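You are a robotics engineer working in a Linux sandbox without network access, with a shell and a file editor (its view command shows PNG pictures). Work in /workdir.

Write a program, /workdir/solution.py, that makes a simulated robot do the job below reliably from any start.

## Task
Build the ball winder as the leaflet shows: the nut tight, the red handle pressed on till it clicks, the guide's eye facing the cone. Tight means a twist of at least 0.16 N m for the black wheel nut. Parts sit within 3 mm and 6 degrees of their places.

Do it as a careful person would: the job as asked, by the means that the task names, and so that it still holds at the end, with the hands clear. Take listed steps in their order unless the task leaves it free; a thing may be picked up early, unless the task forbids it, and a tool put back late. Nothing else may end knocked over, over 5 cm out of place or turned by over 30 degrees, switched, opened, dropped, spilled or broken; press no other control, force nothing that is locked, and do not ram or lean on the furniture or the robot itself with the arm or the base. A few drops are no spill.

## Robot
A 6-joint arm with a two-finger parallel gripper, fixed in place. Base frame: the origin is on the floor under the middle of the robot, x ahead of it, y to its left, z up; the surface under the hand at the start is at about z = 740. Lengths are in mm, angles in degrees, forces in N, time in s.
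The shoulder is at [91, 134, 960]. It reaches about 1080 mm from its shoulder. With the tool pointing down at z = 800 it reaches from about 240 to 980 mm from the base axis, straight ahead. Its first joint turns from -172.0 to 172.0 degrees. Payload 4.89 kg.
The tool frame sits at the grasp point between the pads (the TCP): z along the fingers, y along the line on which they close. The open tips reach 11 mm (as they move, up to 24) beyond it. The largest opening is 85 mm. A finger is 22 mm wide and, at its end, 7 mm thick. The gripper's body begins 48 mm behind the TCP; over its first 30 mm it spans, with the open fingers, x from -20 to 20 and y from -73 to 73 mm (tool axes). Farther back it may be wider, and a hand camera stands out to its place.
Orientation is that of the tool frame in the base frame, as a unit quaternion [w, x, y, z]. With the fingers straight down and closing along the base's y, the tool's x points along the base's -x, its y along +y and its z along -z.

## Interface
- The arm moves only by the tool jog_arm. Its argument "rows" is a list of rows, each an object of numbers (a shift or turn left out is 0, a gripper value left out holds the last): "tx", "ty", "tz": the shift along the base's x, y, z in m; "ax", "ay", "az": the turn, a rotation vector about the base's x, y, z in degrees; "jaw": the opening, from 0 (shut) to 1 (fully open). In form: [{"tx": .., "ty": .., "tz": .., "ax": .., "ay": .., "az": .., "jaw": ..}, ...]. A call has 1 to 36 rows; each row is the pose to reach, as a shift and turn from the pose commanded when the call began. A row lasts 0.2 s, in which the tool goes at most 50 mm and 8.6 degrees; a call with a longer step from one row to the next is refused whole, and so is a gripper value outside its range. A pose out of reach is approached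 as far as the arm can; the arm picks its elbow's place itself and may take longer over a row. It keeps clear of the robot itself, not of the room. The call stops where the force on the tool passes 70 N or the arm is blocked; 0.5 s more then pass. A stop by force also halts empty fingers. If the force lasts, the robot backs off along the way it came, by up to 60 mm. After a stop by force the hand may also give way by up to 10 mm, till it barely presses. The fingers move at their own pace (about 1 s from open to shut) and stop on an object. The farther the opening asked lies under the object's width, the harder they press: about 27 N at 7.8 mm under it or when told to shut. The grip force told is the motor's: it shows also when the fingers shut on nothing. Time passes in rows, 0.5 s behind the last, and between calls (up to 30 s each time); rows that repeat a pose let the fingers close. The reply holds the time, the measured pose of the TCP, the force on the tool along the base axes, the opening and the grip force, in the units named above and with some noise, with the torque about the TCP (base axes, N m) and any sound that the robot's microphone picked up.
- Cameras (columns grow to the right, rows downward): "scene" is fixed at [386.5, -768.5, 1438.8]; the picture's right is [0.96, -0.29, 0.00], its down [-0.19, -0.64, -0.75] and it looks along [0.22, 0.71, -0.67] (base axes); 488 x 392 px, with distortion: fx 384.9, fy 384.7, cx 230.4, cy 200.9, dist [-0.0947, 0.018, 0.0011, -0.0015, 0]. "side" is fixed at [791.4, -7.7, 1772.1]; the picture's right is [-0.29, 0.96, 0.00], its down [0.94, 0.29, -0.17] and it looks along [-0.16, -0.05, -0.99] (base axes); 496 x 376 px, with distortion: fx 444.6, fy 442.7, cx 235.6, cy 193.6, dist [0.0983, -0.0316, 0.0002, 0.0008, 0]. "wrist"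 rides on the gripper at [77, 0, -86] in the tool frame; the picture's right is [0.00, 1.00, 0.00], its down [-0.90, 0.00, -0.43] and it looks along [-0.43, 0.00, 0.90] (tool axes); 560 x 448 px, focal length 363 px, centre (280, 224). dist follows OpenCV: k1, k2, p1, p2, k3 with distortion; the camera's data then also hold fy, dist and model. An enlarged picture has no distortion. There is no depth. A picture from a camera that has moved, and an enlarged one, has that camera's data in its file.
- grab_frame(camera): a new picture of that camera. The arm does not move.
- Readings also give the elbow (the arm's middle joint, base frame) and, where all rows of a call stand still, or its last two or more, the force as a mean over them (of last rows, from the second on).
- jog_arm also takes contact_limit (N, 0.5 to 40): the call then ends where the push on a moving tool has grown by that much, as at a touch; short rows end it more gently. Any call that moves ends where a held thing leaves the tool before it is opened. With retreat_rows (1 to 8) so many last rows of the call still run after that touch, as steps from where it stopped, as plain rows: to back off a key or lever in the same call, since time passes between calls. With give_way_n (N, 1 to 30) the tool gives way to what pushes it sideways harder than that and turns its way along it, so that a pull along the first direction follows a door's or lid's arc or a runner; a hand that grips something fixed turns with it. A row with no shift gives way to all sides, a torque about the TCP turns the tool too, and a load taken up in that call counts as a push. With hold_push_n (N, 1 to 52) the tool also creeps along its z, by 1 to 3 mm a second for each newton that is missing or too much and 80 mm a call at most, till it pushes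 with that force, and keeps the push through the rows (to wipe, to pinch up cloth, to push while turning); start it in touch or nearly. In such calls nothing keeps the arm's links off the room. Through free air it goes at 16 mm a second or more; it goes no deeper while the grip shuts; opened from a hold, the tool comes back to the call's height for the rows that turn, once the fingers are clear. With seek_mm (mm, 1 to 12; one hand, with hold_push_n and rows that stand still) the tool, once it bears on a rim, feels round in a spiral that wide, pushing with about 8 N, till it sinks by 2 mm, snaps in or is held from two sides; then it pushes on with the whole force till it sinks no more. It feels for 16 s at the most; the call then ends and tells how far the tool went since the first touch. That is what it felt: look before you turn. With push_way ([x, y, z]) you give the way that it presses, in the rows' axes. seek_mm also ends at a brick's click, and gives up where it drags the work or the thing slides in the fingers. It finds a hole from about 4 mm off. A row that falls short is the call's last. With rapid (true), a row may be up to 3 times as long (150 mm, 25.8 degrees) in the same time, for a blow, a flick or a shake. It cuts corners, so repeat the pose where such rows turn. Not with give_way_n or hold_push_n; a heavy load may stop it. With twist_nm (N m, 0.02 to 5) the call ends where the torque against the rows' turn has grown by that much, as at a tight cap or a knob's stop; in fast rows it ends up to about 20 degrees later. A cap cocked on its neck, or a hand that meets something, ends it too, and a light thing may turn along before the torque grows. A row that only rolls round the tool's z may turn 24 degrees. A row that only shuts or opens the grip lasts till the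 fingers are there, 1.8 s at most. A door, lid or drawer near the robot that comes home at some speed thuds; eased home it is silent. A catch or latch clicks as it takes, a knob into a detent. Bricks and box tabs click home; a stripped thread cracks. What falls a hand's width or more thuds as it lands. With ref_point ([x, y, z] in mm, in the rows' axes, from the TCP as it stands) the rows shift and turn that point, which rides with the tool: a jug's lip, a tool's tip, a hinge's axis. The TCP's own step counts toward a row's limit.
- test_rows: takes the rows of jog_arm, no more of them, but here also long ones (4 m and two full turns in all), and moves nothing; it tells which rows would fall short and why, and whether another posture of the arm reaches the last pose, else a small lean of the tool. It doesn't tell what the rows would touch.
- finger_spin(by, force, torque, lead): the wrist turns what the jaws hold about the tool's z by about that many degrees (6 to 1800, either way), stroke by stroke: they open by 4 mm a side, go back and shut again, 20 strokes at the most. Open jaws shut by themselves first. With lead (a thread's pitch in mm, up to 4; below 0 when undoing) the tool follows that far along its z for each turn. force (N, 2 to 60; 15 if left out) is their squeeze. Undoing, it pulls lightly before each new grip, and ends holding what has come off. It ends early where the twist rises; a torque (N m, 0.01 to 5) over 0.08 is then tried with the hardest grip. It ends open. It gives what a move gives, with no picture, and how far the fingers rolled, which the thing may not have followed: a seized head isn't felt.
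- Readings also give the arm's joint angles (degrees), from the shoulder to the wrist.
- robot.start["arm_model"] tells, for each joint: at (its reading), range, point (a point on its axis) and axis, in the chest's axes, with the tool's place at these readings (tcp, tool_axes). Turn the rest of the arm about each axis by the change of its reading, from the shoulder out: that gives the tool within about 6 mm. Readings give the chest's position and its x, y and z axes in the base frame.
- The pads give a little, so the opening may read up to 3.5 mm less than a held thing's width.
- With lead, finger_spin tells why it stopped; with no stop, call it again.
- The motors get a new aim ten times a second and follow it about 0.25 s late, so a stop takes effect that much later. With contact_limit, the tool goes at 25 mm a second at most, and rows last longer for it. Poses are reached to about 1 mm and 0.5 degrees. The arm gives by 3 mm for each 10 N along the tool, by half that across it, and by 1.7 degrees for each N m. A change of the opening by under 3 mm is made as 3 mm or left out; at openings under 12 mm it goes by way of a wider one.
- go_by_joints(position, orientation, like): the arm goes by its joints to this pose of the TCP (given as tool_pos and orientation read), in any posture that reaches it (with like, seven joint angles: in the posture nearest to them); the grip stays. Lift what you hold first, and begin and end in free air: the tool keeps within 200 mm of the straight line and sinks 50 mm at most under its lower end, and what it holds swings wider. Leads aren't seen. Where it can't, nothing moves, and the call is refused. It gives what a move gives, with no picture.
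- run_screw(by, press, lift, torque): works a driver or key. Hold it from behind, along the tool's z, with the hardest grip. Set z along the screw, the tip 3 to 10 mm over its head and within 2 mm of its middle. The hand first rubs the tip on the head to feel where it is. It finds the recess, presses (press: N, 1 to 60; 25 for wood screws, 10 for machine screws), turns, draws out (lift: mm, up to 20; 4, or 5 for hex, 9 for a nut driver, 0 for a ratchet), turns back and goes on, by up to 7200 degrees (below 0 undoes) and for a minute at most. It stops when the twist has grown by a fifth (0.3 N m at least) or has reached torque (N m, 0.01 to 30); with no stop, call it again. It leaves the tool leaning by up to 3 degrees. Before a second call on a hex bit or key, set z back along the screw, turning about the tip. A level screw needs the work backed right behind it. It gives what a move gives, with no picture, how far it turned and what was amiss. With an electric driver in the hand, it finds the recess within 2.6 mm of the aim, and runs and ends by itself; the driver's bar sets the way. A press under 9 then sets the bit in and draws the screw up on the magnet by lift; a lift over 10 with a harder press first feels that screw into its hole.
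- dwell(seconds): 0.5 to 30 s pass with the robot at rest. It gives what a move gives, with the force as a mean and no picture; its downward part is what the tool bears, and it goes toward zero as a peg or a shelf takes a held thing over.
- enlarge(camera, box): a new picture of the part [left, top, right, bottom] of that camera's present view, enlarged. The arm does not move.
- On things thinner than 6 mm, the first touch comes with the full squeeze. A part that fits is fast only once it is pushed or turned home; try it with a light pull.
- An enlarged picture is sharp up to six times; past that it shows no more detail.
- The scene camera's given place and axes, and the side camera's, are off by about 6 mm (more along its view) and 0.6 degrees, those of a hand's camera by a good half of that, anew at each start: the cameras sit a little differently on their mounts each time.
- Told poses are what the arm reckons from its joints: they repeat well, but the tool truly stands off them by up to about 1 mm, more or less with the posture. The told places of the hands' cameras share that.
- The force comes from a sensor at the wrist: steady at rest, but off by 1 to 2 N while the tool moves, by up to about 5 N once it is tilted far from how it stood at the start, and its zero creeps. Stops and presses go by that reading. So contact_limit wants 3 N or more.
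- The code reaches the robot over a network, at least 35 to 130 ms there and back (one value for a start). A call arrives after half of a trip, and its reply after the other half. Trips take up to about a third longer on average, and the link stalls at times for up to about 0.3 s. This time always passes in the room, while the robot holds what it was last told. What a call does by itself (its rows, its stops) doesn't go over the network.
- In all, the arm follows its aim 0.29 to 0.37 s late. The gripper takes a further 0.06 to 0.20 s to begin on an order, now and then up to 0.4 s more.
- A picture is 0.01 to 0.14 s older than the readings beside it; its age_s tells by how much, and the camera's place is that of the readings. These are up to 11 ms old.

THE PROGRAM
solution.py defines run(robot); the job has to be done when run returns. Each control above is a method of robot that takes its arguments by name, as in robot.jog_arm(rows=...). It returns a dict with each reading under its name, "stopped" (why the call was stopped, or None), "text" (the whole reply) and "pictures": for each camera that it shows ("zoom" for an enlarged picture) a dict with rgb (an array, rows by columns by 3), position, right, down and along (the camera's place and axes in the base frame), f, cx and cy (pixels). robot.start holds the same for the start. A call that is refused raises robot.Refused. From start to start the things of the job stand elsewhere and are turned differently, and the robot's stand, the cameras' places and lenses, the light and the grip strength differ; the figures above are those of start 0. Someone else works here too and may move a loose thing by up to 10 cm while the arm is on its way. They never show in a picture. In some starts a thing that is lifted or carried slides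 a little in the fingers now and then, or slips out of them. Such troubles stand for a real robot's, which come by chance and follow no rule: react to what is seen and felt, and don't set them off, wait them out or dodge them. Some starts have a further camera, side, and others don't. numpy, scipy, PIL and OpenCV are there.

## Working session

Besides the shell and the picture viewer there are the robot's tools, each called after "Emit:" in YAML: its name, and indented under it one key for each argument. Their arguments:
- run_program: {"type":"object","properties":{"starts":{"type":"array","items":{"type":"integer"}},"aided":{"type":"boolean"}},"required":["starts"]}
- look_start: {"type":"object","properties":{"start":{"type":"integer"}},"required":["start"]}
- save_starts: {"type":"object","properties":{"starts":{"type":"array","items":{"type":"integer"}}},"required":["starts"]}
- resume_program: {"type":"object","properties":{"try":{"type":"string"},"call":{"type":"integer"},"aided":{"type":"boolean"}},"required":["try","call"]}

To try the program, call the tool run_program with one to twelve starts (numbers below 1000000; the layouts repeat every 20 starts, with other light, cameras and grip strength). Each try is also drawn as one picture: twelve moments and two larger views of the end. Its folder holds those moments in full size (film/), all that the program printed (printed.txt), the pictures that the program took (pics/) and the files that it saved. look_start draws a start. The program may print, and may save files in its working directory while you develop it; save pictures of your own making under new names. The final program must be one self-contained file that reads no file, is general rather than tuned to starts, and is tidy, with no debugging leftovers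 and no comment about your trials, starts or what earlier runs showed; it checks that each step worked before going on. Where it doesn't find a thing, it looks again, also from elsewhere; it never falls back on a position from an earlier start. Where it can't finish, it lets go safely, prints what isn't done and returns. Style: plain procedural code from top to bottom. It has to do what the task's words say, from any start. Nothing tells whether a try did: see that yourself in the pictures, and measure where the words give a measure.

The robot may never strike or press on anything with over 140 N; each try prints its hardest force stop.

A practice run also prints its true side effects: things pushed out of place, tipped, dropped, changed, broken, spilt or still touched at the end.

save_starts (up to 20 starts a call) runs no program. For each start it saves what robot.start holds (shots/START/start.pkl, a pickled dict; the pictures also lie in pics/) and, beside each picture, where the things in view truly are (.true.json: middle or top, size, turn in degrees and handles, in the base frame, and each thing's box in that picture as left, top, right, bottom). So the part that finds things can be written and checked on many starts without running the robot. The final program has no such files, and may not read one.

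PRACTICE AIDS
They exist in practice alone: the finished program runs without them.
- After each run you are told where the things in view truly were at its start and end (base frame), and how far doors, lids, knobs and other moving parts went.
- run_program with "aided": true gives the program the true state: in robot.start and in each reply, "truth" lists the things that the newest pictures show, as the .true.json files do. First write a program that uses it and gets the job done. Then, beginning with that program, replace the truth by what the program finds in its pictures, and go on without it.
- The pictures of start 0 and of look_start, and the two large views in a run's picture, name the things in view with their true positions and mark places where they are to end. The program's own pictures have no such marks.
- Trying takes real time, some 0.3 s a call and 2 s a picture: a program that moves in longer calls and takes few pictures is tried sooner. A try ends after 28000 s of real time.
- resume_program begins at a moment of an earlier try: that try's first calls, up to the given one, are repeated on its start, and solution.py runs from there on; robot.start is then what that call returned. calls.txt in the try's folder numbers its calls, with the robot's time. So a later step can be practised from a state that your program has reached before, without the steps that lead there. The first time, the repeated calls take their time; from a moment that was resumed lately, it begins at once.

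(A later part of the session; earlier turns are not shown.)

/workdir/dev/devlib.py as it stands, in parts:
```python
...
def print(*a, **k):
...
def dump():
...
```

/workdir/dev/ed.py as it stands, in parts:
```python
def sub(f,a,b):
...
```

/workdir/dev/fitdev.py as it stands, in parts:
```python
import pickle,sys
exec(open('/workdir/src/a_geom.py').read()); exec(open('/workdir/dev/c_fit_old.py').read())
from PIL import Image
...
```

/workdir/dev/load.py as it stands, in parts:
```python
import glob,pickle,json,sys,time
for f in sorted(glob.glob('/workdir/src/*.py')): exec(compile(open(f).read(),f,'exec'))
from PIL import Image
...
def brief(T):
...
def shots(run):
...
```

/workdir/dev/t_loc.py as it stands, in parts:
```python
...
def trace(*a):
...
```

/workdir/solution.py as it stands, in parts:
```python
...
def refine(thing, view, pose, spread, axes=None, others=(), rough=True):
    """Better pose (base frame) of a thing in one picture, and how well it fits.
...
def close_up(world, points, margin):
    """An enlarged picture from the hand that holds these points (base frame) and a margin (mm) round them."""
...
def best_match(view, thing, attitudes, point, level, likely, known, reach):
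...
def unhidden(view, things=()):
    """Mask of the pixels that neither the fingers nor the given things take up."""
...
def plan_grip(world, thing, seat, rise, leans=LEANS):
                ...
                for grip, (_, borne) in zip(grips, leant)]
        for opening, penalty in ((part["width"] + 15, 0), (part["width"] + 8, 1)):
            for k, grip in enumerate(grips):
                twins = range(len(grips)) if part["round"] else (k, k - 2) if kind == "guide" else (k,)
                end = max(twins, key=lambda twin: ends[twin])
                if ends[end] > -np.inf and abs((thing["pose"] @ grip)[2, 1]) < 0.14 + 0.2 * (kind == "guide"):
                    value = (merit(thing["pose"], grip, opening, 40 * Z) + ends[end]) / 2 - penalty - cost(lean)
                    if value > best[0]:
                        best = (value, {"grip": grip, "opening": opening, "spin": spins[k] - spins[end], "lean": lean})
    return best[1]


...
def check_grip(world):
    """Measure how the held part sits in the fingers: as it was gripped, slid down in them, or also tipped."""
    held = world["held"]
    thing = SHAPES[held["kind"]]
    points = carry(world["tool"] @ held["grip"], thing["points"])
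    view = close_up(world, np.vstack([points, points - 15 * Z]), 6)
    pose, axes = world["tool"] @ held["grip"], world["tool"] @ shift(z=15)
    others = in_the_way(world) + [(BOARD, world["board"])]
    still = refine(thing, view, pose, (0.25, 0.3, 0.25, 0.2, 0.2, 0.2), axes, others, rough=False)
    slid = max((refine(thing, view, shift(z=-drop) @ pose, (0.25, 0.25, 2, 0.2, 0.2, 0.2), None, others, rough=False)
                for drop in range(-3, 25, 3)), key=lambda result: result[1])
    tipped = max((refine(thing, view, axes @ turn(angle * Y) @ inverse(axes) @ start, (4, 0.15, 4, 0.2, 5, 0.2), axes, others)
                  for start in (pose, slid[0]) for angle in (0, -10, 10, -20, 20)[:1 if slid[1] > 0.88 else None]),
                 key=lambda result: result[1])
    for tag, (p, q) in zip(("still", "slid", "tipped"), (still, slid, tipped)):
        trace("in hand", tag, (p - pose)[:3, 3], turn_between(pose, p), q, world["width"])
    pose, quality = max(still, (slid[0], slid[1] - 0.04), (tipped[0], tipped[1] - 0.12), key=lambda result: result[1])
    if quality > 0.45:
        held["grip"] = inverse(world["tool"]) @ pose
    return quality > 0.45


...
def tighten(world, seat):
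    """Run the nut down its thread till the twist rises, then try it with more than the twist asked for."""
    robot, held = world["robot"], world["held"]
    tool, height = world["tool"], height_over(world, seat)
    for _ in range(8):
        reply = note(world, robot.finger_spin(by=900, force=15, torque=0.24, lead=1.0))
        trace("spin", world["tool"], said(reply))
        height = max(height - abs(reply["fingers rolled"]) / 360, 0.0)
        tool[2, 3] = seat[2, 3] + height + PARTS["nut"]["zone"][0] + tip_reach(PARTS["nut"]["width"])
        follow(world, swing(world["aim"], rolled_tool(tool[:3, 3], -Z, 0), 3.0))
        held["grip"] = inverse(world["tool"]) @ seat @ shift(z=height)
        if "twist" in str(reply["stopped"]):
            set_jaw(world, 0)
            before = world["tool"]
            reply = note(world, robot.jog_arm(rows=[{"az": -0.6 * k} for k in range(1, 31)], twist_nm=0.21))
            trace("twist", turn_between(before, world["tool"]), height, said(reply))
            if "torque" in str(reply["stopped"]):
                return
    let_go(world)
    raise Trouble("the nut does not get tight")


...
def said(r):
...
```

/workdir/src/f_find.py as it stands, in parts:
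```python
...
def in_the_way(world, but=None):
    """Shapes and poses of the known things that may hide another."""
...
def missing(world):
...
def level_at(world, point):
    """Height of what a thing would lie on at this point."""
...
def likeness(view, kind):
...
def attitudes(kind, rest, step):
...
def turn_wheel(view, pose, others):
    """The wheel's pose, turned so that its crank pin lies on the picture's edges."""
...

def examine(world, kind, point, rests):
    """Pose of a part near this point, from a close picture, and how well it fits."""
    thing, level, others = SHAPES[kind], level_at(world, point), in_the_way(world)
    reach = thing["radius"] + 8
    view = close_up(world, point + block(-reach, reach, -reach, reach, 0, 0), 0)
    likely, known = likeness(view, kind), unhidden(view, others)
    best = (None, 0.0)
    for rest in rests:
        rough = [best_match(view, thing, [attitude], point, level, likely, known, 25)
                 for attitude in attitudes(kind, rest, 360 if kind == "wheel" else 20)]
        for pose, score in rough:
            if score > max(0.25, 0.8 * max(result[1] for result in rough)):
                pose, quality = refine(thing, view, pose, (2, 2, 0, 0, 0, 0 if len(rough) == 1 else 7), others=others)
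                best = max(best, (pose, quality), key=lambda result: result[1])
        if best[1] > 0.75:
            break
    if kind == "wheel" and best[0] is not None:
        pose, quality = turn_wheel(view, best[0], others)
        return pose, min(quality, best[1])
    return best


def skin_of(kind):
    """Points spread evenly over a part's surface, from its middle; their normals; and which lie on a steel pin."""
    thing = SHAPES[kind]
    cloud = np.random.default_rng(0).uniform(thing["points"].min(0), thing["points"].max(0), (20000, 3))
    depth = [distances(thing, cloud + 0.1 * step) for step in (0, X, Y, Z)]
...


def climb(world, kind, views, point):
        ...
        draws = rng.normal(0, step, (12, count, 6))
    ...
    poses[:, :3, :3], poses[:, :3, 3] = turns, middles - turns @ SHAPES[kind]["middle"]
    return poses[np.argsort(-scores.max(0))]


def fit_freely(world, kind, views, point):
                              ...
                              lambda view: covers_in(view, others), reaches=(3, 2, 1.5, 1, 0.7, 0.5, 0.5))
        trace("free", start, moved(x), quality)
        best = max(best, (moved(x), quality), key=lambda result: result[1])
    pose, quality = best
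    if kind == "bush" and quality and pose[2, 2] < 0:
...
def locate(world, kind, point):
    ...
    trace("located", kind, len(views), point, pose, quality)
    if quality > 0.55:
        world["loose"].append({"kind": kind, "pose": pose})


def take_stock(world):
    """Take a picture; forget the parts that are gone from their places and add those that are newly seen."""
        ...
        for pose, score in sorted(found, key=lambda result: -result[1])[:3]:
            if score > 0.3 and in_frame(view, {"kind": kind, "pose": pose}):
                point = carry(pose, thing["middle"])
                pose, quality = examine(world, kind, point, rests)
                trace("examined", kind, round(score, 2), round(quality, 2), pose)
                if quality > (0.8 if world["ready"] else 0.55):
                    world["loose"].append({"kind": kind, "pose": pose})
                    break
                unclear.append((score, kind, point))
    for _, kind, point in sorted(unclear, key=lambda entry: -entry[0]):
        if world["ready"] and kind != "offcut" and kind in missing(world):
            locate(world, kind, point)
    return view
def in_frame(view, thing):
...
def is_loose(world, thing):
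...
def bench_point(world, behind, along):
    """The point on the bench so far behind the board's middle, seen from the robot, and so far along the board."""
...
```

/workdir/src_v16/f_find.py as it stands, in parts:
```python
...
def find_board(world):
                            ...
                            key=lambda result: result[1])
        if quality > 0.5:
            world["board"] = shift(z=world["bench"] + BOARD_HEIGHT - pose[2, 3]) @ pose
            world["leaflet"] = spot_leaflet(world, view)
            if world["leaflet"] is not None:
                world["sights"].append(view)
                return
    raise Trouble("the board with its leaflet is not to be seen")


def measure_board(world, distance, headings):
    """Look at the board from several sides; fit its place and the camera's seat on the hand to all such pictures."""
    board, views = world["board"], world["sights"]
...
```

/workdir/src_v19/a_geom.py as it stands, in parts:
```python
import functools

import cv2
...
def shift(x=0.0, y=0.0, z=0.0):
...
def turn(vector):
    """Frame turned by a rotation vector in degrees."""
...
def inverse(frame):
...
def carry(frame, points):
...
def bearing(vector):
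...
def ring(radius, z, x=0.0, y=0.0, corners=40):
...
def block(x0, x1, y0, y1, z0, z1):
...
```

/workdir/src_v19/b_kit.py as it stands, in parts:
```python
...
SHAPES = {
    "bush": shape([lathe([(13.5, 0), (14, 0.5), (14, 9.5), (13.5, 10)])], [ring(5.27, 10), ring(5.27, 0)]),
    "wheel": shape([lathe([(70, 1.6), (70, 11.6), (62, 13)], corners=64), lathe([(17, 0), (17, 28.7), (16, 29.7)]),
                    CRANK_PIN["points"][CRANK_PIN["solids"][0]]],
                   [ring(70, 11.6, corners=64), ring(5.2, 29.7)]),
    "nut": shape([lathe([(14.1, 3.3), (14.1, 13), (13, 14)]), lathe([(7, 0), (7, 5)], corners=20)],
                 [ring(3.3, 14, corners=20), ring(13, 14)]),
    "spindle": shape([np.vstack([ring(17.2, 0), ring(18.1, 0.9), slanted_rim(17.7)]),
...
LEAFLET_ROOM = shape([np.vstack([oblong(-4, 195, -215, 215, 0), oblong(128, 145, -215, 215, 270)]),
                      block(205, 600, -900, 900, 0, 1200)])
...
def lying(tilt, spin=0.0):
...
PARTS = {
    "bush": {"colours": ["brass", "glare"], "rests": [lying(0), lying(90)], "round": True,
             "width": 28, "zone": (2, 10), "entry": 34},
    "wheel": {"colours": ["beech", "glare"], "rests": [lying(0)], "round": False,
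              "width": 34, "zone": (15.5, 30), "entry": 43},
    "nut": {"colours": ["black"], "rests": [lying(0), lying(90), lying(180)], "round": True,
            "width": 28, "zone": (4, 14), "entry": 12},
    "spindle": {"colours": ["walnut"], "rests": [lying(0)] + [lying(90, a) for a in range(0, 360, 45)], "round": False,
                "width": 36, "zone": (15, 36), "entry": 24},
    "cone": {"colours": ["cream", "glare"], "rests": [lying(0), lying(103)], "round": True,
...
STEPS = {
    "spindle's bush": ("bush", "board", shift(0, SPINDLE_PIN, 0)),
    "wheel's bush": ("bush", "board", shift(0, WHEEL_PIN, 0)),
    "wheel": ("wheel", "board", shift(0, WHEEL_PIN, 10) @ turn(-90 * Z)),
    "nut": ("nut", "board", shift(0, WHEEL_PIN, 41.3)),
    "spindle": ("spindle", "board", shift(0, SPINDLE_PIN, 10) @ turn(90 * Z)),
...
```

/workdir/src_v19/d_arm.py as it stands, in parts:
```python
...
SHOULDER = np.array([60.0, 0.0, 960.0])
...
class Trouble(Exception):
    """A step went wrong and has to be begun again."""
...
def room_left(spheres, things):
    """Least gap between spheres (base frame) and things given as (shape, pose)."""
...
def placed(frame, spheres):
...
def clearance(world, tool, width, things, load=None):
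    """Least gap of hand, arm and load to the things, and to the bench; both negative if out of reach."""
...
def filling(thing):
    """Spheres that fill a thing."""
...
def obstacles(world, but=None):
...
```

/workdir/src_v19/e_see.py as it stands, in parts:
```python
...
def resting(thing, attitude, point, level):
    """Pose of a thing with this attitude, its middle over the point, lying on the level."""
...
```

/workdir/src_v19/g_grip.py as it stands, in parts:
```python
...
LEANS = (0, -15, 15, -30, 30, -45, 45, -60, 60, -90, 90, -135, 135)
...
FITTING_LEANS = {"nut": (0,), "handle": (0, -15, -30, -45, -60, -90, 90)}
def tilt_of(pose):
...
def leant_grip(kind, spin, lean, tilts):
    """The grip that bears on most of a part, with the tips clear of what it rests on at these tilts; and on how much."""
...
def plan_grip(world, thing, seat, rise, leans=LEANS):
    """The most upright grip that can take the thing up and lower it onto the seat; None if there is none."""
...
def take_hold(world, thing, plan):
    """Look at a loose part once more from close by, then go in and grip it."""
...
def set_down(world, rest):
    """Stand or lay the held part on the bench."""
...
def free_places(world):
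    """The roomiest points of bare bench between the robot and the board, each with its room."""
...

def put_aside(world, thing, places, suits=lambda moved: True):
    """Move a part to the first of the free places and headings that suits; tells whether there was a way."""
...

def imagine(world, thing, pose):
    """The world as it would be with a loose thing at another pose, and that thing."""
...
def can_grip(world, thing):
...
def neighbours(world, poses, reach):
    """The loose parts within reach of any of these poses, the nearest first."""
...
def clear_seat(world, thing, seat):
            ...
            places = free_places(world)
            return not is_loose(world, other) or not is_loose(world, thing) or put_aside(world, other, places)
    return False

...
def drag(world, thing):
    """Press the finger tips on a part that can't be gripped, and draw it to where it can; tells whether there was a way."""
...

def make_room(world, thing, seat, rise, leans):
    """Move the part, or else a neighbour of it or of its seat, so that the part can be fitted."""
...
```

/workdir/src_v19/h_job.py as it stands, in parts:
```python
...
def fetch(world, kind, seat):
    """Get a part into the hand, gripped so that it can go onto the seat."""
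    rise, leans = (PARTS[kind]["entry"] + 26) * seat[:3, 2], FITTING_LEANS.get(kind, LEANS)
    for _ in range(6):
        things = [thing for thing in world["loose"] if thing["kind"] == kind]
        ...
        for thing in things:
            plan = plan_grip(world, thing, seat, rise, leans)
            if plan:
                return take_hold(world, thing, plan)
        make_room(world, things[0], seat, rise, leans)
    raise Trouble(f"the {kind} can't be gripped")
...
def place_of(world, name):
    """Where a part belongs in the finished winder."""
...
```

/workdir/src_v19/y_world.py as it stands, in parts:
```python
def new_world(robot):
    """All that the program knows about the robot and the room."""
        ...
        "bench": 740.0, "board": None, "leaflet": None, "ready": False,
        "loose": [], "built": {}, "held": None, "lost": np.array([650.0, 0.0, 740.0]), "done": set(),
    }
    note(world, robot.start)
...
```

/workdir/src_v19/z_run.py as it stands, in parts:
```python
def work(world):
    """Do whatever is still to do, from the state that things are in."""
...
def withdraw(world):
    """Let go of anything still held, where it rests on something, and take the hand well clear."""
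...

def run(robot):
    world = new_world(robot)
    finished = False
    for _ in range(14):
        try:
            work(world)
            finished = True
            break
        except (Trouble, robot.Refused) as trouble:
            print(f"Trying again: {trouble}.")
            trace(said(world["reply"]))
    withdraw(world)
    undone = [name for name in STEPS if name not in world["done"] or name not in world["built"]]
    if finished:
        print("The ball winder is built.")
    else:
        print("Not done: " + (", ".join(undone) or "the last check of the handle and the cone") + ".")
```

```bash
cd /workdir; cat > dev/snap.py <<'E'
# keep only the world snapshots of a run
import pickle,sys
for run in sys.argv[1:]:
    L=pickle.load(open(f'/workdir/runs/{run}/shots.pkl','rb'))
    pickle.dump([(p['tag'],p['world']) for p in L],open(f'/workdir/cases/w_{run}.pkl','wb')); del L
E
python3 dev/snap.py 019_start0 019_start2 018_start4 018_start5 018_start19; grep -E "examined spindle 0.[0-9]* 0.[89]|located spindle.* 0.[6-9][0-9]* #" runs/019_start[02]/trace.txt | cut -c1-200
cat > dev/t_plan.py <<'E'
exec(open('/workdir/dev/load.py').read())
for run,n in (('019_start0',-1),('019_start2',-1)):
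    tag,w=pickle.load(open(f'/workdir/cases/w_{run}.pkl','rb'))[n]
    print(run,tag,brief(w['board']))
    for t in w['loose']: print('  ',t['kind'],brief(t['pose']),brief(inverse(w['board'])@t['pose']))
    th=[t for t in w['loose'] if t['kind']=='spindle'][0]
    seat=place_of(w,'spindle')
    print('can grip',can_grip(w,th),can_grip(dict(w,loose=[th]),th),'direct',plan_grip(w,th,seat,50*Z) is not None)
    for x,y in ((-200,0),(-200,-150),(-200,150)):
        p=bench_point(w,x,y)
        print([ (lambda r: None if r is None else (r['lean']))(plan_grip(w,th,resting(SHAPES['spindle'],turn(h*Z),p,w['bench']),30*Z)) for h in range(0,360,45)])
    for lean in LEANS:
        g,b=leant_grip('spindle',0,lean,(90,0))
        r=[]
        for spin in range(0,360,15):
            G=turn(spin*Z)@g; T=th['pose']@G
            if abs(T[2,1])<0.14: r.append((spin,round(T[2,2],2),np.round(clearance(w,T,44,obstacles(w)),1).tolist()))
        print(lean,round(b,1),r)
E
python3 dev/t_plan.py
```

```text
runs/019_start0/trace.txt:    located spindle 4 [738.27 120.08 758.7 ] [728.13 122.79 757.96 | yaw 81.1 tilt 89.6>-7] 0.81 #192
runs/019_start2/trace.txt:    examined spindle 0.73 0.81 [697.71 155.97 740.00 | yaw -11.6 tilt 0.0>11] #9
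runs/019_start2/trace.txt:    examined spindle 0.69 0.8 [637.84 219.27 741.05 | yaw -11.5 tilt 0.0>-38] #52
runs/019_start2/trace.txt:    examined spindle 0.64 0.83 [637.96 218.96 741.05 | yaw -10.6 tilt 0.0>168] #85
runs/019_start2/trace.txt:    located spindle 4 [ 854.5  -102.89  800.15] [893.72 -86.43 740.68 | yaw 89.5 tilt 90.2>180] 0.83 #178
019_start0 take_stock/free_places [735.82 -64.95 758.60 | yaw -0.2 tilt 0.0>-119]
   guide [567.01 -361.27 740.60 | yaw 36.5 tilt 0.0>92] [-167.93 -296.81 -18.00 | yaw 36.6 tilt 0.0>87]
   offcut [695.58 -454.75 740.60 | yaw -0.1 tilt 0.0>14] [-39.08 -389.91 -18.00 | yaw 0.0 tilt 0.0>20]
   handle [485.45 -424.84 751.63 | yaw -5.8 tilt 88.0>-6] [-249.30 -360.63 -6.97 | yaw -5.7 tilt 88.0>-6]
   spindle [728.13 122.79 757.96 | yaw 81.1 tilt 89.6>-7] [-8.25 187.72 -0.64 | yaw 81.2 tilt 89.6>-7]
   cone [476.10 -4.57 740.60 | yaw 179.4 tilt 0.0>-99] [-259.90 59.61 -18.00 | yaw 179.6 tilt 0.0>-98]
can grip True True direct False
[None, None, None, None, None, None, None, None]
[None, None, None, None, None, None, None, None]
[None, None, None, None, None, None, None, None]
0 19.6 [(165, np.float64(-0.01), [-100.0, -100.0]), (345, np.float64(-0.01), [-100.0, -100.0])]
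-15 17.9 [(165, np.float64(0.25), [-100.0, -100.0]), (345, np.float64(-0.26), [-100.0, -100.0])]
15 17.9 [(165, np.float64(-0.26), [-100.0, -100.0]), (345, np.float64(0.25), [-100.0, -100.0])]
-30 17.4 [(165, np.float64(0.49), [-100.0, -100.0]), (345, np.float64(-0.5), [-100.0, -100.0])]
30 17.4 [(165, np.float64(-0.5), [-100.0, -100.0]), (345, np.float64(0.49), [-100.0, -100.0])]
-45 18.6 [(165, np.float64(0.7), [-100.0, -100.0]), (345, np.float64(-0.71), [-11.9, 1.0])]
45 18.6 [(165, np.float64(-0.71), [-100.0, -100.0]), (345, np.float64(0.7), [-100.0, -100.0])]
-60 18.2 [(165, np.float64(0.86), [-100.0, -100.0]), (345, np.float64(-0.87), [4.1, 4.9])]
60 18.2 [(165, np.float64(-0.87), [-100.0, -100.0]), (345, np.float64(0.86), [-100.0, -100.0])]
-90 19.0 [(165, np.float64(1.0), [-100.0, -100.0]), (345, np.float64(-1.0), [4.0, 7.2])]
90 19.0 [(165, np.float64(-1.0), [-100.0, -100.0]), (345, np.float64(1.0), [-100.0, -100.0])]
-135 20.8 [(165, np.float64(0.71), [-100.0, -100.0]), (345, np.float64(-0.7), [-6.2, 1.0])]
135 20.8 [(165, np.float64(-0.7), [-100.0, -100.0]), (345, np.float64(0.71), [-42.8, -292.8])]
019_start2 take_stock/free_places [833.28 36.64 759.05 | yaw -0.2 tilt 0.0>-170]
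   cone [714.37 269.16 741.05 | yaw -0.0 tilt 0.0>75] [-119.53 232.21 -18.00 | yaw 0.2 tilt 0.0>34]
   offcut [794.37 -352.60 741.05 | yaw 179.9 tilt 0.0>-18] [-37.88 -389.34 -18.00 | yaw -180.0 tilt 0.0>1]
   handle [629.36 -282.84 752.08 | yaw 139.7 tilt 88.0>140] [-203.08 -320.02 -6.97 | yaw 139.8 tilt 88.0>140]
   spindle [893.72 -86.43 740.68 | yaw 89.5 tilt 90.2>180] [60.77 -122.91 -18.37 | yaw 89.7 tilt 90.2>180]
   guide [592.72 -83.37 741.05 | yaw 170.0 tilt 0.0>-117] [-240.24 -120.64 -18.00 | yaw 170.1 tilt 0.0>-95]
can grip False False direct False
[None, None, None, None, None, None, None, None]
[None, None, None, None, None, None, None, None]
[None, None, None, None, None, None, None, None]
0 19.6 [(75, np.float64(0.0), [-100.0, -100.0]), (255, np.float64(0.0), [-44.3, -167.6])]
-15 17.9 [(75, np.float64(-0.25), [-100.0, -100.0]), (255, np.float64(0.26), [-10.8, -225.8])]
15 17.9 [(75, np.float64(0.26), [-100.0, -100.0]), (255, np.float64(-0.25), [-47.9, -99.9])]
-30 17.4 [(75, np.float64(-0.49), [-39.6, -24.9]), (255, np.float64(0.5), [-10.0, -274.2])]
30 17.4 [(75, np.float64(0.5), [-100.0, -100.0]), (255, np.float64(-0.49), [-39.6, -43.6])]
-45 18.6 [(75, np.float64(-0.7), [-44.3, -17.3]), (255, np.float64(0.71), [-100.0, -100.0])]
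45 18.6 [(75, np.float64(0.71), [-100.0, -100.0]), (255, np.float64(-0.7), [-44.3, -17.3])]
-60 18.2 [(75, np.float64(-0.86), [-17.2, -13.5]), (255, np.float64(0.86), [-100.0, -100.0])]
60 18.2 [(75, np.float64(0.86), [-100.0, -100.0]), (255, np.float64(-0.86), [-17.2, -13.5])]
-90 19.0 [(75, np.float64(-1.0), [-18.2, -11.1]), (255, np.float64(1.0), [-100.0, -100.0])]
90 19.0 [(75, np.float64(1.0), [-100.0, -100.0]), (255, np.float64(-1.0), [-18.2, -11.1])]
-135 20.8 [(75, np.float64(-0.71), [-100.0, -100.0]), (255, np.float64(0.7), [-100.0, -100.0])]
135 20.8 [(75, np.float64(0.7), [-100.0, -100.0]), (255, np.float64(-0.71), [-100.0, -100.0])]
```

```bash
cd /workdir; python3 - <<'E'
exec(open('dev/ed.py').read())
s=open('src/g_grip.py').read()
a=s.index('def put_aside('); b=s.index('def imagine(')
s=s[:a]+'''def ways_aside(world, thing, places, rest=None):
    """Yields the poses on the free places that a part can be moved to, each with its grip; by default in its usual rest."""
    kind = thing["kind"]
    rest = PARTS[kind]["rests"][0] if rest is None else rest
    for point, room in places:
        for heading in bearing(point - SHOULDER) + np.array([180, 90, -90, 0]):
            pose = resting(SHAPES[kind], turn(heading * Z) @ rest, point, world["bench"])
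            plan = room > SHAPES[kind]["radius"] + 10 and plan_grip(world, thing, pose, 30 * Z)
            if plan:
                yield pose, plan


def put_aside(world, thing, ways):
    """Move a part by the first of these ways; tells whether there was one."""
    for pose, plan in ways:
        take_hold(world, thing, plan)
        set_down(world, pose)
        return True
    return False


'''+s[b:]
s=s.replace('''            return not is_loose(world, other) or not is_loose(world, thing) or put_aside(world, other, places)
''','''            unmoved = is_loose(world, other) and is_loose(world, thing)
            return not unmoved or put_aside(world, other, ways_aside(world, other, places))
''')
a=s.index('def make_room(')
s=s[:a]+'''def better_ways(world, thing, places, fits):
    """Yields ways aside after which a part fits, or can at least be brought into its usual rest."""
    for pose, plan in ways_aside(world, thing, places):
        if fits(*imagine(world, thing, pose)):
            yield pose, plan
    rest = lying(90) if tilt_of(thing["pose"]) > 125 else shift(*-thing["pose"][:3, 3]) @ thing["pose"]
    for pose, plan in ways_aside(world, thing, places[:2], rest):
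        after, moved = imagine(world, thing, pose)
        if fits(after, moved) or any(fits(*imagine(after, moved, last)) for last, _ in ways_aside(after, moved, places[:2])):
            yield pose, plan


def make_room(world, thing, seat, fits):
    """Move the part, or else a neighbour of it or of its seat, so that the part can be fitted."""
    places = free_places(world)
    if not is_loose(world, thing) or put_aside(world, thing, better_ways(world, thing, places, fits)):
        return
    others = [other for other in neighbours(world, [thing["pose"], seat], 200) if other is not thing]
    if not can_grip(dict(world, loose=[thing]), thing) and drag(world, thing):
        return
    if not any(put_aside(world, other, ways_aside(world, other, places)) for other in others):
        if not any(not can_grip(world, other) and drag(world, other) for other in [thing] + others):
            raise Trouble(f"there is no way to grip the {thing['kind']}")
'''
open('src/g_grip.py','w').write(s)
sub('h_job.py','''    rise, leans = (PARTS[kind]["entry"] + 26) * seat[:3, 2], FITTING_LEANS.get(kind, LEANS)
''','''    fits = functools.partial(plan_grip, seat=seat, rise=(PARTS[kind]["entry"] + 26) * seat[:3, 2],
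                             leans=FITTING_LEANS.get(kind, LEANS))
''')
sub('h_job.py','plan = plan_grip(world, thing, seat, rise, leans)','plan = fits(world, thing)')
sub('h_job.py','make_room(world, things[0], seat, rise, leans)','make_room(world, things[0], seat, fits)')
# climb: only poses that show the part's colours
sub('f_find.py','''    return poses[np.argsort(-scores.max(0))]
''','''    trace("climb", np.sort(scores.max(0))[::-20] / len(views))
    return [poses[k] for k in np.argsort(-scores.max(0)) if scores[:, k].max() > 0.1 * len(views)]
''')
E
python3 dev/t_loc.py -v 0:all 1:44 2:all 3:all 6:all 7:all | grep -v free | paste - - | cut -c1-170
```

```text
    climb [0.6  0.6  0.6  0.59]	0 32 bush [617.10 36.82 740.57 | yaw -132.1 tilt 1.1>11] 0.92 2.6s
    climb [0.38 0.32 0.15 0.08]	0 60 spindle [728.22 123.03 758.61 | yaw 82.6 tilt 90.0>-7] 0.75 4.7s
    climb [0.46 0.38 0.22 0.2 ]	0 64 spindle [728.11 122.83 758.08 | yaw 80.3 tilt 89.5>-7] 0.84 5.2s
    climb [ 0.03 -0.01 -0.05 -0.06]	0 79 spindle None 0.0 2.3s
    climb [-0.05 -0.08 -0.09 -0.12]	0 91 spindle None 0.0 2.3s
    climb [ 0.1   0.08  0.02 -0.  ]	0 95 spindle [695.19 -47.86 771.89 | yaw 114.7 tilt 94.3>18] 0.11 2.5s
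    climb [ 0.1   0.07  0.02 -0.  ]	0 111 spindle None 0.0 2.3s
    climb [ 0.05  0.03 -0.02 -0.03]	0 138 spindle None 0.0 2.3s
    climb [-0.25 -0.27 -0.29 -0.3 ]	0 156 spindle None 0.0 2.5s
    climb [-0.25 -0.27 -0.28 -0.29]	0 162 spindle None 0.0 2.4s
    climb [0.34 0.3  0.27 0.26]	1 44 wheel [783.02 -69.70 768.95 | yaw -89.1 tilt 0.2>-95] 0.9 4.5s
    climb [0.33 0.28 0.19 0.13]	2 58 spindle [637.68 218.57 740.68 | yaw -9.6 tilt 0.3>-113] 0.77 5.8s
    climb [ 0.03  0.01 -0.04 -0.06]	2 62 spindle None 0.0 2.3s
    climb [ 0.06  0.04  0.   -0.04]	2 66 spindle None 0.0 2.4s
    climb [0.34 0.26 0.15 0.12]	2 72 spindle [637.79 218.58 740.79 | yaw -11.0 tilt 0.1>-144] 0.74 5.8s
    climb [0.49 0.45 0.28 0.24]	2 94 spindle [786.67 138.87 775.20 | yaw -16.1 tilt 88.3>70] 0.87 5.5s
    climb [0.48 0.46 0.24 0.2 ]	2 98 spindle [786.63 138.82 775.36 | yaw -17.3 tilt 88.9>71] 0.85 5.5s
    climb [0.13 0.11 0.04 0.03]	2 109 spindle [785.01 58.62 777.87 | yaw 113.3 tilt 92.4>16] 0.14 3.6s
    climb [-0.06 -0.08 -0.1  -0.13]	2 129 spindle None 0.0 2.4s
    climb [0.11 0.1  0.06 0.02]	2 152 spindle [789.15 55.81 772.62 | yaw 119.7 tilt 96.3>18] 0.13 3.4s
    climb [-0.16 -0.25 -0.27 -0.29]	2 178 spindle None 0.0 2.3s
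    climb [0.59 0.58 0.58 0.58]	3 36 bush [620.47 440.00 739.38 | yaw -152.1 tilt 0.3>55] 0.97 2.6s
    climb [0.4  0.33 0.31 0.29]	3 54 wheel [754.58 -57.99 757.17 | yaw -141.4 tilt 14.9>-90] 0.93 4.3s
    climb [0.4  0.33 0.31 0.29]	3 60 wheel [754.50 -57.93 757.41 | yaw -141.5 tilt 14.9>-90] 0.93 4.0s
    climb [0.36 0.33 0.27 0.24]	6 47 wheel [761.85 -334.03 738.91 | yaw -23.8 tilt 0.2>123] 0.88 5.2s
    climb [0.36 0.33 0.27 0.23]	6 51 wheel [761.88 -333.94 739.07 | yaw -23.5 tilt 0.1>178] 0.9 5.4s
    climb [0.36 0.3  0.12 0.11]	6 111 spindle [666.73 174.70 756.02 | yaw -8.7 tilt 89.7>81] 0.91 5.2s
    climb [0.1  0.09 0.03 0.  ]	6 115 spindle [734.67 -45.40 772.83 | yaw 77.0 tilt 92.1>165] 0.11 2.9s
    climb [0.36 0.31 0.12 0.11]	6 123 spindle [666.77 174.71 756.39 | yaw -8.8 tilt 89.9>81] 0.9 5.1s
    climb [ 0.1   0.09  0.03 -0.01]	6 127 spindle [736.72 -45.40 775.78 | yaw 75.7 tilt 91.6>164] 0.1 2.6s
    climb [0.19 0.15 0.12 0.07]	6 131 spindle [736.09 -48.27 776.52 | yaw -94.4 tilt 102.5>158] 0.15 5.2s
    climb [0.19 0.17 0.14 0.09]	6 177 spindle [736.20 -46.52 777.81 | yaw -62.7 tilt 99.0>161] 0.15 5.2s
    climb [-0.06 -0.08 -0.08 -0.09]	6 193 spindle None 0.0 2.5s
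    climb [-0.06 -0.07 -0.08 -0.1 ]	6 199 spindle None 0.0 2.3s
    climb [ 0.   -0.09 -0.1  -0.12]	6 354 spindle None 0.0 2.4s
    climb [0.28 0.06 0.04 0.03]	6 420 spindle [747.83 -34.77 770.17 | yaw 70.9 tilt 76.7>-179] 0.27 3.2s
    climb [-0.03 -0.09 -0.13 -0.19]	6 432 spindle None 0.0 2.2s
    climb [0.22 0.05 0.04 0.03]	6 1187 spindle [734.08 -39.06 777.05 | yaw 110.0 tilt 83.5>172] 0.21 2.8s
    climb [-0.06 -0.13 -0.17 -0.21]	6 1199 spindle None 0.0 2.2s
    climb [-0.06 -0.1  -0.13 -0.16]	6 1361 spindle None 0.0 2.3s
    climb [0.61 0.61 0.6  0.6 ]	7 41 bush [598.94 85.01 739.87 | yaw -169.6 tilt 0.5>-6] 0.94 2.8s
    climb [0.27 0.25 0.24 0.2 ]	7 59 wheel [684.30 -119.15 768.09 | yaw -88.6 tilt 0.2>-10] 0.87 4.7s
    climb [0.27 0.26 0.24 0.21]	7 66 wheel [684.35 -119.05 768.34 | yaw -88.6 tilt 0.3>-11] 0.84 4.6s
    climb [0.29 0.27 0.24 0.21]	7 119 wheel [684.05 -119.22 768.12 | yaw -88.8 tilt 0.1>7] 0.9 4.2s
    climb [0.33 0.31 0.28 0.26]	7 128 wheel [684.37 -119.03 768.30 | yaw -88.8 tilt 0.3>-7] 0.87 5.0s
    climb [ 0.19  0.06  0.04 -0.03]	7 147 spindle [686.99 -32.37 777.24 | yaw -76.9 tilt 95.2>-174] 0.2 3.1s
    climb [0.33 0.3  0.19 0.15]	7 153 spindle [681.35 -12.61 778.34 | yaw 141.3 tilt 106.5>-147] 0.2 4.8s
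    climb [0.31 0.27 0.19 0.17]	7 159 spindle [686.85 -25.54 772.75 | yaw -70.3 tilt 91.9>-166] 0.18 4.9s
    climb [0.41 0.32 0.25 0.21]	7 166 spindle [580.62 -55.20 756.92 | yaw 17.2 tilt 77.2>15] 0.86 5.1s
    climb [ 0.05 -0.   -0.06 -0.07]	7 181 spindle None 0.0 2.2s
    climb [0.4  0.29 0.23 0.21]	7 187 spindle [580.68 -55.12 756.96 | yaw 20.5 tilt 77.4>15] 0.85 4.9s
    climb [-0.08 -0.18 -0.2  -0.21]	7 193 spindle None 0.0 2.3s
    climb [-0.09 -0.16 -0.18 -0.21]	7 199 spindle None 0.0 2.3s
    climb [-0.05 -0.07 -0.09 -0.22]	7 242 spindle None 0.0 2.3s
    climb [ 0.27  0.18 -0.05 -0.15]	7 256 spindle [612.83 -23.03 771.42 | yaw -9.6 tilt 72.4>-91] 0.23 4.1s
    climb [-0.19 -0.24 -0.25 -0.27]	7 263 spindle None 0.0 2.2s
    climb [0.42 0.36 0.25 0.19]	7 357 spindle [580.84 -55.14 757.07 | yaw 14.7 tilt 77.1>15] 0.87 5.0s
    climb [-0.2  -0.24 -0.25 -0.27]	7 382 spindle None 0.0 2.2s
    climb [-0.03 -0.11 -0.12 -0.14]	7 929 spindle None 0.0 2.1s
    climb [0.38 0.33 0.18 0.16]	7 1104 spindle [565.79 -54.53 756.72 | yaw -25.2 tilt 77.0>15] 0.87 4.7s
```

```bash
cd /workdir; python3 - <<'E'
exec(open('dev/ed.py').read())
s=open('src/f_find.py').read()
a=s.index('def examine('); b=s.index('def skin_of(')
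s=s[:a]+'''def examine(world, kind, point):
    """Pose of a part that lies in its usual rest near this point, from a close picture, and how well it fits."""
    thing, level, others = SHAPES[kind], level_at(world, point), in_the_way(world)
    reach = thing["radius"] + 8
    view = close_up(world, point + block(-reach, reach, -reach, reach, 0, 0), 0)
    likely, known = likeness(view, kind), unhidden(view, others)
    rough = [best_match(view, thing, [attitude], point, level, likely, known, 25)
             for attitude in attitudes(kind, PARTS[kind]["rests"][0], 360 if kind == "wheel" else 20)]
    least = max(0.25, 0.8 * max(score for _, score in rough))
    pose, quality = max((refine(thing, view, pose, (2, 2, 0, 0, 0, 0 if len(rough) == 1 else 7), others=others)
                         for pose, score in rough if score > least), key=lambda result: result[1], default=(None, 0.0))
    if kind == "wheel" and pose is not None:
        pose, sure = turn_wheel(view, pose, others)
        quality = min(quality, sure)
    return pose, quality


'''+s[b:]
open('src/f_find.py','w').write(s)
sub('f_find.py','''    trace("climb", np.sort(scores.max(0))[::-20] / len(views))
''','')
sub('f_find.py','> 0.1 * len(views)]','> 0.07 * len(views)]')
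sub('f_find.py','''        trace("free", start, moved(x), quality)
        best = max(best, (moved(x), quality), key=lambda result: result[1])
''','''        points = carry(moved(x), thing["points"])
        afloat = abs(min(point[2] - level_at(world, point) for point in points))
        trace("free", start, moved(x), quality, afloat)
        best = max(best, (moved(x), quality - 0.04 * np.clip(afloat - 1, 0, 3)), key=lambda result: result[1])
''')
sub('f_find.py','''    if quality > 0.55:
        world["loose"].append({"kind": kind, "pose": pose})


def take_stock''','''    if quality > 0.5:
        world["loose"].append({"kind": kind, "pose": pose})
    else:
        world["dismissed"].append((kind, point))


def is_dismissed(world, kind, point):
    return any(other == kind and np.linalg.norm((place - point)[:2]) < 20 for other, place in world["dismissed"])


def take_stock''')
sub('f_find.py','''            if score > 0.3 and in_frame(view, {"kind": kind, "pose": pose}):
                point = carry(pose, thing["middle"])
                pose, quality = examine(world, kind, point, rests)
                trace("examined", kind, round(score, 2), round(quality, 2), pose)
                if quality > (0.8 if world["ready"] else 0.55):
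''','''            point = carry(pose, thing["middle"])
            if score > 0.3 and in_frame(view, {"kind": kind, "pose": pose}) and not is_dismissed(world, kind, point):
                pose, quality = examine(world, kind, point)
                trace("examined", kind, round(score, 2), round(quality, 2), pose)
                # A nut that has gone astray may lie upside down, which one picture doesn't tell.
                if quality > 0.8 and kind != "nut" or quality > 0.55 and not world["ready"]:
''')
sub('f_find.py','''        if world["ready"] and kind != "offcut" and kind in missing(world):
''','''        if world["ready"] and kind != "offcut" and kind in missing(world) and not is_dismissed(world, kind, point):
''')
sub('b_kit.py','[lying(0)] + [lying(90, a) for a in range(0, 360, 45)], "round": False,\n                "width": 36,','[lying(0), lying(90), lying(90, 90)], "round": False,\n                "width": 36,')
sub('b_kit.py','[ring(3.3, 14, corners=20), ring(13, 14)]','[ring(3.3, 14, corners=20), ring(3.3, 0, corners=20), ring(13, 14)]')
sub('y_world.py','"done": set(),','"done": set(),\n        "dismissed": [],')
s=open('src/z_run.py').read()
a=s.index('def run(')
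s=s[:a]+'''def run(robot):
    world = new_world(robot)
    finished, troubles = False, collections.Counter()
    while not finished and sum(troubles.values()) < 20 and max(troubles.values(), default=0) < 4:
        try:
            work(world)
            finished = True
        except (Trouble, robot.Refused) as trouble:
            print(f"Trouble: {trouble}.")
            trace(said(world["reply"]))
            troubles[str(trouble), len(world["done"])] += 1
            world["dismissed"] = []
    withdraw(world)
    undone = [name for name in STEPS if name not in world["done"] or name not in world["built"]]
    if finished:
        print("The ball winder is built.")
    else:
        print("Not done: " + (", ".join(undone) or "the last check of the handle and the cone") + ".")
'''
open('src/z_run.py','w').write(s)
sub('a_geom.py','import functools\n','import collections\nimport functools\n')
E
python3 dev/t_loc.py 0:32,60 1:44 2:58,94 3:54 6:47 7:166,153
cat > dev/final.py <<'E'
import glob,re,ast
s=''.join(open(f).read() for f in sorted(glob.glob('/workdir/src/*.py')))
out=[]
for l in s.split('\n'):
    t=l.strip()
    if t.startswith('trace(') or t.startswith('for tag, ') or t=='before = world["tool"]': continue
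    out.append(l)
s='\n'.join(out).rstrip('\n')+'\n'
s=s.replace(', "lean": lean}','}')
ast.parse(s); assert 'trace' not in s and 'said(' not in s
open('/workdir/solution.py','w').write(s)
print(len(s.split('\n')),'lines; longest',max(map(len,s.split('\n'))))
E
python3 dev/final.py
```

```text
0 32 bush [617.10 36.82 740.57 | yaw -132.1 tilt 1.1>11] 0.92 2.9s
0 60 spindle [728.22 123.03 758.61 | yaw 82.6 tilt 90.0>-7] 0.75 5.1s
1 44 wheel [783.02 -69.70 768.95 | yaw -89.1 tilt 0.2>-95] 0.78 4.3s
2 58 spindle [637.68 218.57 740.68 | yaw -9.6 tilt 0.3>-113] 0.77 5.4s
2 94 spindle [786.67 138.87 775.20 | yaw -16.1 tilt 88.3>70] 0.83 5.0s
3 54 wheel [754.58 -57.99 757.17 | yaw -141.4 tilt 14.9>-90] 0.93 4.1s
6 47 wheel [761.85 -334.03 738.91 | yaw -23.8 tilt 0.2>123] 0.88 5.1s
7 153 spindle [679.73 -15.66 785.75 | yaw 119.7 tilt 108.2>-147] 0.13 5.1s
7 166 spindle [580.62 -55.20 756.92 | yaw 17.2 tilt 77.2>15] 0.86 5.6s
1664 lines; longest 137
```

Emit:
run_program:
  starts: [20,21,22,23]

```text
start 20: the program ran to its end; ended at 630 s after 218 calls; force stops 0; side effects: none; picture: runs/020_start20/film.png
truly, at the start (base frame, mm): brass bush middle [578.0, 59.0, 745.0], turned 63.0 degrees; brass bush middle [583.0, -23.0, 745.0], turned -66.0 degrees; drive wheel middle [716.0, -284.0, 758.0], turned -77.0 degrees; slanted spindle head middle [692.0, 194.0, 776.0], turned 133.0 degrees; winding cone middle [774.0, 204.0, 783.0], turned -100.0 degrees; yarn guide middle [565.0, -362.0, 796.0], turned 37.0 degrees; black wheel nut middle [545.0, -132.0, 747.0], turned -123.0 degrees; red crank handle middle [509.0, -428.0, 752.0], turned -106.0 degrees
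truly, at the end (base frame, mm): brass bush middle [734.0, -120.0, 763.0], turned 63.0 degrees; brass bush middle [734.0, -32.0, 763.0], turned -65.0 degrees; drive wheel middle [734.0, -120.0, 786.0], turned -91.0 degrees; slanted spindle head middle [734.0, -32.0, 804.0], turned -91.0 degrees; winding cone middle [734.0, -17.0, 850.0], turned -102.0 degrees; yarn guide middle [733.0, 52.0, 800.0], turned -90.0 degrees; black wheel nut middle [734.0, -120.0, 806.0], turned -103.0 degrees; red crank handle middle [734.0, -162.0, 808.0], turned -140.0 degrees; ball winder leaflet middle [991.0, -3.0, 873.0], turned -85.0 degrees
Trouble: the bush has slipped out of the fingers.
The ball winder is built.

start 21: the program ran to its end; ended at 535 s after 189 calls; force stops 0; side effects: none; picture: runs/020_start21/film.png
truly, at the start (base frame, mm): brass bush middle [875.0, 392.0, 745.0], turned -157.0 degrees; brass bush middle [667.0, 80.0, 745.0], turned 178.0 degrees; drive wheel middle [958.0, -354.0, 758.0], turned 90.0 degrees; slanted spindle head middle [869.0, -11.0, 776.0], turned 95.0 degrees; winding cone middle [730.0, 213.0, 783.0], turned -38.0 degrees; yarn guide middle [807.0, -213.0, 796.0], turned 82.0 degrees; black wheel nut middle [623.0, -150.0, 747.0], turned -155.0 degrees; red crank handle middle [571.0, -73.0, 752.0], turned -114.0 degrees
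truly, at the end (base frame, mm): brass bush middle [784.0, -70.0, 763.0], turned 174.0 degrees; brass bush middle [784.0, 18.0, 763.0], turned 163.0 degrees; drive wheel middle [784.0, -70.0, 786.0], turned -87.0 degrees; slanted spindle head middle [784.0, 18.0, 804.0], turned -91.0 degrees; winding cone middle [784.0, 33.0, 850.0], turned -37.0 degrees; yarn guide middle [785.0, 102.0, 800.0], turned 90.0 degrees; black wheel nut middle [784.0, -70.0, 806.0], turned -125.0 degrees; red crank handle middle [786.0, -112.0, 808.0], turned -137.0 degrees; ball winder leaflet middle [1043.0, 46.0, 873.0], turned -101.0 degrees
The ball winder is built.

start 22: the program ran to its end; ended at 629 s after 223 calls; force stops 0; side effects: none; picture: runs/020_start22/film.png
truly, at the start (base frame, mm): brass bush middle [891.0, 267.0, 745.0], turned 134.0 degrees; brass bush middle [932.0, 194.0, 745.0], turned 111.0 degrees; drive wheel middle [803.0, -230.0, 758.0], turned -11.0 degrees; slanted spindle head middle [698.0, 153.0, 776.0], turned 169.0 degrees; winding cone middle [715.0, 265.0, 783.0], turned 89.0 degrees; yarn guide middle [965.0, -250.0, 796.0], turned -150.0 degrees; black wheel nut middle [653.0, 39.0, 747.0], turned 108.0 degrees; red crank handle middle [609.0, -269.0, 752.0], turned -120.0 degrees; drilled offcut middle [794.0, -355.0, 751.0], turned -90.0 degrees
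truly, at the end (base frame, mm): brass bush middle [834.0, -20.0, 763.0], turned 78.0 degrees; brass bush middle [834.0, 68.0, 763.0], turned 111.0 degrees; drive wheel middle [834.0, -20.0, 786.0], turned -90.0 degrees; slanted spindle head middle [834.0, 69.0, 804.0], turned -90.0 degrees; winding cone middle [834.0, 84.0, 850.0], turned 72.0 degrees; yarn guide middle [834.0, 152.0, 800.0], turned 90.0 degrees; black wheel nut middle [834.0, -20.0, 806.0], turned 109.0 degrees; red crank handle middle [834.0, -62.0, 808.0], turned -162.0 degrees; ball winder leaflet middle [1114.0, -6.0, 873.0], turned -89.0 degrees
Trouble: the bush is not where it was.
The ball winder is built.

start 23: the program ran to its end; ended at 574 s after 202 calls; force stops 0; side effects: none; picture: runs/020_start23/film.png
truly, at the start (base frame, mm): brass bush middle [654.0, 379.0, 745.0], turned -135.0 degrees; brass bush middle [843.0, 306.0, 745.0], turned -118.0 degrees; drive wheel middle [832.0, -241.0, 758.0], turned 78.0 degrees; slanted spindle head middle [513.0, 106.0, 776.0], turned 140.0 degrees; winding cone middle [679.0, 491.0, 783.0], turned -40.0 degrees; yarn guide middle [601.0, -207.0, 796.0], turned -179.0 degrees; black wheel nut middle [603.0, 58.0, 747.0], turned 32.0 degrees; red crank handle middle [551.0, -19.0, 752.0], turned -128.0 degrees
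truly, at the end (base frame, mm): brass bush middle [734.0, 119.0, 763.0], turned -150.0 degrees; brass bush middle [734.0, 30.0, 763.0], turned -148.0 degrees; drive wheel middle [734.0, 30.0, 786.0], turned -90.0 degrees; slanted spindle head middle [734.0, 119.0, 804.0], turned -90.0 degrees; winding cone middle [733.0, 134.0, 850.0], turned -70.0 degrees; yarn guide middle [734.0, 202.0, 800.0], turned 90.0 degrees; black wheel nut middle [734.0, 30.0, 806.0], turned 42.0 degrees; red crank handle middle [734.0, -12.0, 808.0], turned -151.0 degrees; ball winder leaflet middle [1005.0, 76.0, 873.0], turned -92.0 degrees
Trouble: the wheel is not where it was.
The ball winder is built.
```

```bash
cd /workdir; cat > dev/t_cover.py <<'E'
exec(open('/workdir/dev/load.py').read())
rng=np.random.default_rng(int(sys.argv[1])); N=int(sys.argv[2]); only=sys.argv[3:]
W=[pickle.load(open(f'/workdir/cases/w_{r}.pkl','rb')) for r in ('018_start4','018_start5','018_start19','019_start0')]
import collections
res=collections.defaultdict(collections.Counter)
def places_of(w):
    pts=np.array([bench_point(w,x,y) for x in range(-260,-99,20) for y in range(-340,341,20)])
    ob=[o for o in obstacles(w) if o[0] is not LEAFLET_ROOM]
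    rooms=np.array([min(room_left(np.array([[*(p+z*Z),0]]),ob) for z in (5,30)) for p in pts]); out=[]
    for k in np.argsort(-rooms):
        if rooms[k]>45 and all(np.linalg.norm(pts[k]-p)>110 for p,_ in out): out.append((pts[k],rooms[k]))
    return out[:4]
for it in range(N):
  for i,name in enumerate(STEPS):
    kind,base,place=STEPS[name]
    if only and kind not in only: continue
    L=W[rng.integers(len(W))]
    ws=[w for t,w in L if w['ready'] and len(w['built'])==i and any(t['kind']==kind for t in w['loose']) and not set(missing(w))-{'offcut'}]
    if not ws: continue
    w=ws[0]; th=[t for t in w['loose'] if t['kind']==kind][0]; seat=place_of(w,name)
    for _ in range(200):
        rest=PARTS[kind]['rests'][rng.integers(len(PARTS[kind]['rests']))]
        if kind=='spindle' and rest[2,2]<.5: rest=lying(90,rng.uniform(0,360))
        s=rng.uniform(); p=th['pose'][:3,3]*s+seat[:3,3]*(1-s)+rng.normal(0,35,3)
        pose=resting(SHAPES[kind],turn(rng.uniform(0,360)*Z)@rest,p,level_at(w,p))
        if room_left(placed(pose,filling(SHAPES[kind])),obstacles(w,th))>(-5.5 if level_at(w,p)>w['bench']+1 else -1): break
    else: continue
    w,th=imagine(w,th,pose)
    fits=functools.partial(plan_grip,seat=seat,rise=(PARTS[kind]['entry']+26)*seat[:3,2],leans=FITTING_LEANS.get(kind,LEANS))
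    t=time.time()
    if fits(w,th): r='direct'
    else:
        way=next(better_ways(w,th,places_of(w),fits),None)
        r='aside' if way and abs(tilt_of(way[0])-tilt_of(PARTS[kind]['rests'][0]))<5 else 'two' if way else 'nogrip' if not can_grip(dict(w,loose=[th]),th) else 'crowded' if not can_grip(w,th) else 'NONE'
    res[kind,round(tilt_of(pose))][r]+=1
    if r not in('direct','aside','two') or time.time()-t>20: print(r,kind,brief(pose),brief(inverse(w['board'])@pose),'%.0fs'%(time.time()-t),flush=True)
for k in sorted(res): print(k,dict(res[k]))
E
timeout 570 python3 dev/t_cover.py 0 30
```

```text
nogrip nut [817.44 -182.70 754.13 | yaw 30.2 tilt 90.0>30] [-15.41 -169.05 -3.90 | yaw 47.2 tilt 90.0>30] 9s
NONE wheel [861.14 -151.86 758.03 | yaw 139.7 tilt 0.0>0] [28.16 -138.04 -0.00 | yaw 139.9 tilt 0.0>-133] 23s
crowded spindle [750.46 331.19 758.29 | yaw -137.2 tilt 90.0>-47] [-33.68 296.71 0.07 | yaw -137.2 tilt 90.0>-47] 11s
NONE wheel [873.51 -277.49 740.03 | yaw -9.4 tilt 0.0>0] [41.01 -263.61 -18.00 | yaw -9.1 tilt 0.0>-133] 24s
nogrip bush [706.45 -20.64 772.60 | yaw -109.4 tilt 90.0>-109] [-29.51 44.22 14.00 | yaw -118.6 tilt 90.0>-109] 10s
crowded nut [848.08 -386.34 754.13 | yaw -169.8 tilt 90.0>-170] [16.00 -372.57 -3.90 | yaw 47.2 tilt 90.0>-170] 10s
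nogrip spindle [747.97 142.13 758.13 | yaw 4.4 tilt 90.0>-86] [-86.13 155.52 0.09 | yaw 4.6 tilt 90.0>-85] 11s
nogrip bush [825.97 189.05 753.30 | yaw -53.5 tilt 90.0>-53] [41.67 155.06 -4.00 | yaw 52.0 tilt 90.0>-54] 12s
nogrip bush [771.99 -8.44 771.30 | yaw -10.6 tilt 90.0>-11] [-12.67 -42.32 14.00 | yaw 52.0 tilt 90.0>-11] 12s
nogrip bush [954.72 323.09 754.22 | yaw -75.6 tilt 90.0>-76] [170.58 288.78 -4.00 | yaw 45.2 tilt 90.0>-76] 12s
NONE wheel [881.99 -137.60 758.03 | yaw -70.6 tilt 0.0>0] [48.96 -123.70 -0.00 | yaw -70.3 tilt 0.0>-133] 27s
nogrip guide [853.81 51.89 758.03 | yaw -133.5 tilt 0.0>0] [20.05 65.69 0.00 | yaw -133.3 tilt 0.0>-133] 4s
nogrip bush [766.84 45.46 772.22 | yaw 122.4 tilt 90.0>122] [-17.07 11.00 14.00 | yaw 45.2 tilt 90.0>122] 12s
crowded nut [749.93 -130.28 753.30 | yaw -141.1 tilt 180.0>39] [-34.95 -164.13 -4.00 | yaw -141.2 tilt 180.0>52] 1sTraceback (most recent call last):
  File "/workdir/dev/t_cover.py", line 33, in <module>
    way=next(better_ways(w,th,places_of(w),fits),None)
  File "/workdir/src/g_grip.py", line 277, in better_ways
    for pose, plan in ways_aside(world, thing, places[:2], rest):
                      ~~~~~~~~~~^^^^^^^^^^^^^^^^^^^^^^^^^^^^^^^^
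  File "/workdir/src/g_grip.py", line 188, in ways_aside
    plan = room > SHAPES[kind]["radius"] + 10 and plan_grip(world, thing, pose, 30 * Z)
                                                  ~~~~~~~~~^^^^^^^^^^^^^^^^^^^^^^^^^^^^
  File "/workdir/src/g_grip.py", line 79, in plan_grip
    ends = [merit(seat, grip, part["width"] + 9, rise) - max(5 - borne, 0) if borne > 1.5 else -np.inf
            ~~~~~^^^^^^^^^^^^^^^^^^^^^^^^^^^^^^^^^^^^^
  File "/workdir/src/g_grip.py", line 66, in merit
    gap = hand_room(world, kind, pose, grip, opening, things, way)
  File "/workdir/src/g_grip.py", line 45, in hand_room
    own, back = things + [(SHAPES[kind], pose)], way_in(kind, grip)
                                                 ~~~~~~^^^^^^^^^^^^
  File "/workdir/src/g_grip.py", line 37, in way_in
    return tip_reach(PARTS[kind]["width"]) - ahead[np.abs(ahead[:, 0]) < 25, 2].min() + 14
                                             ~~~~~~~~~~~~~~~~~~~~~~~~~~~~~~~~~~~~~~^^
    return umr_minimum(a, axis, None, out, keepdims, initial, where)
ValueError: zero-size array to reduction operation minimum which has no identity
```

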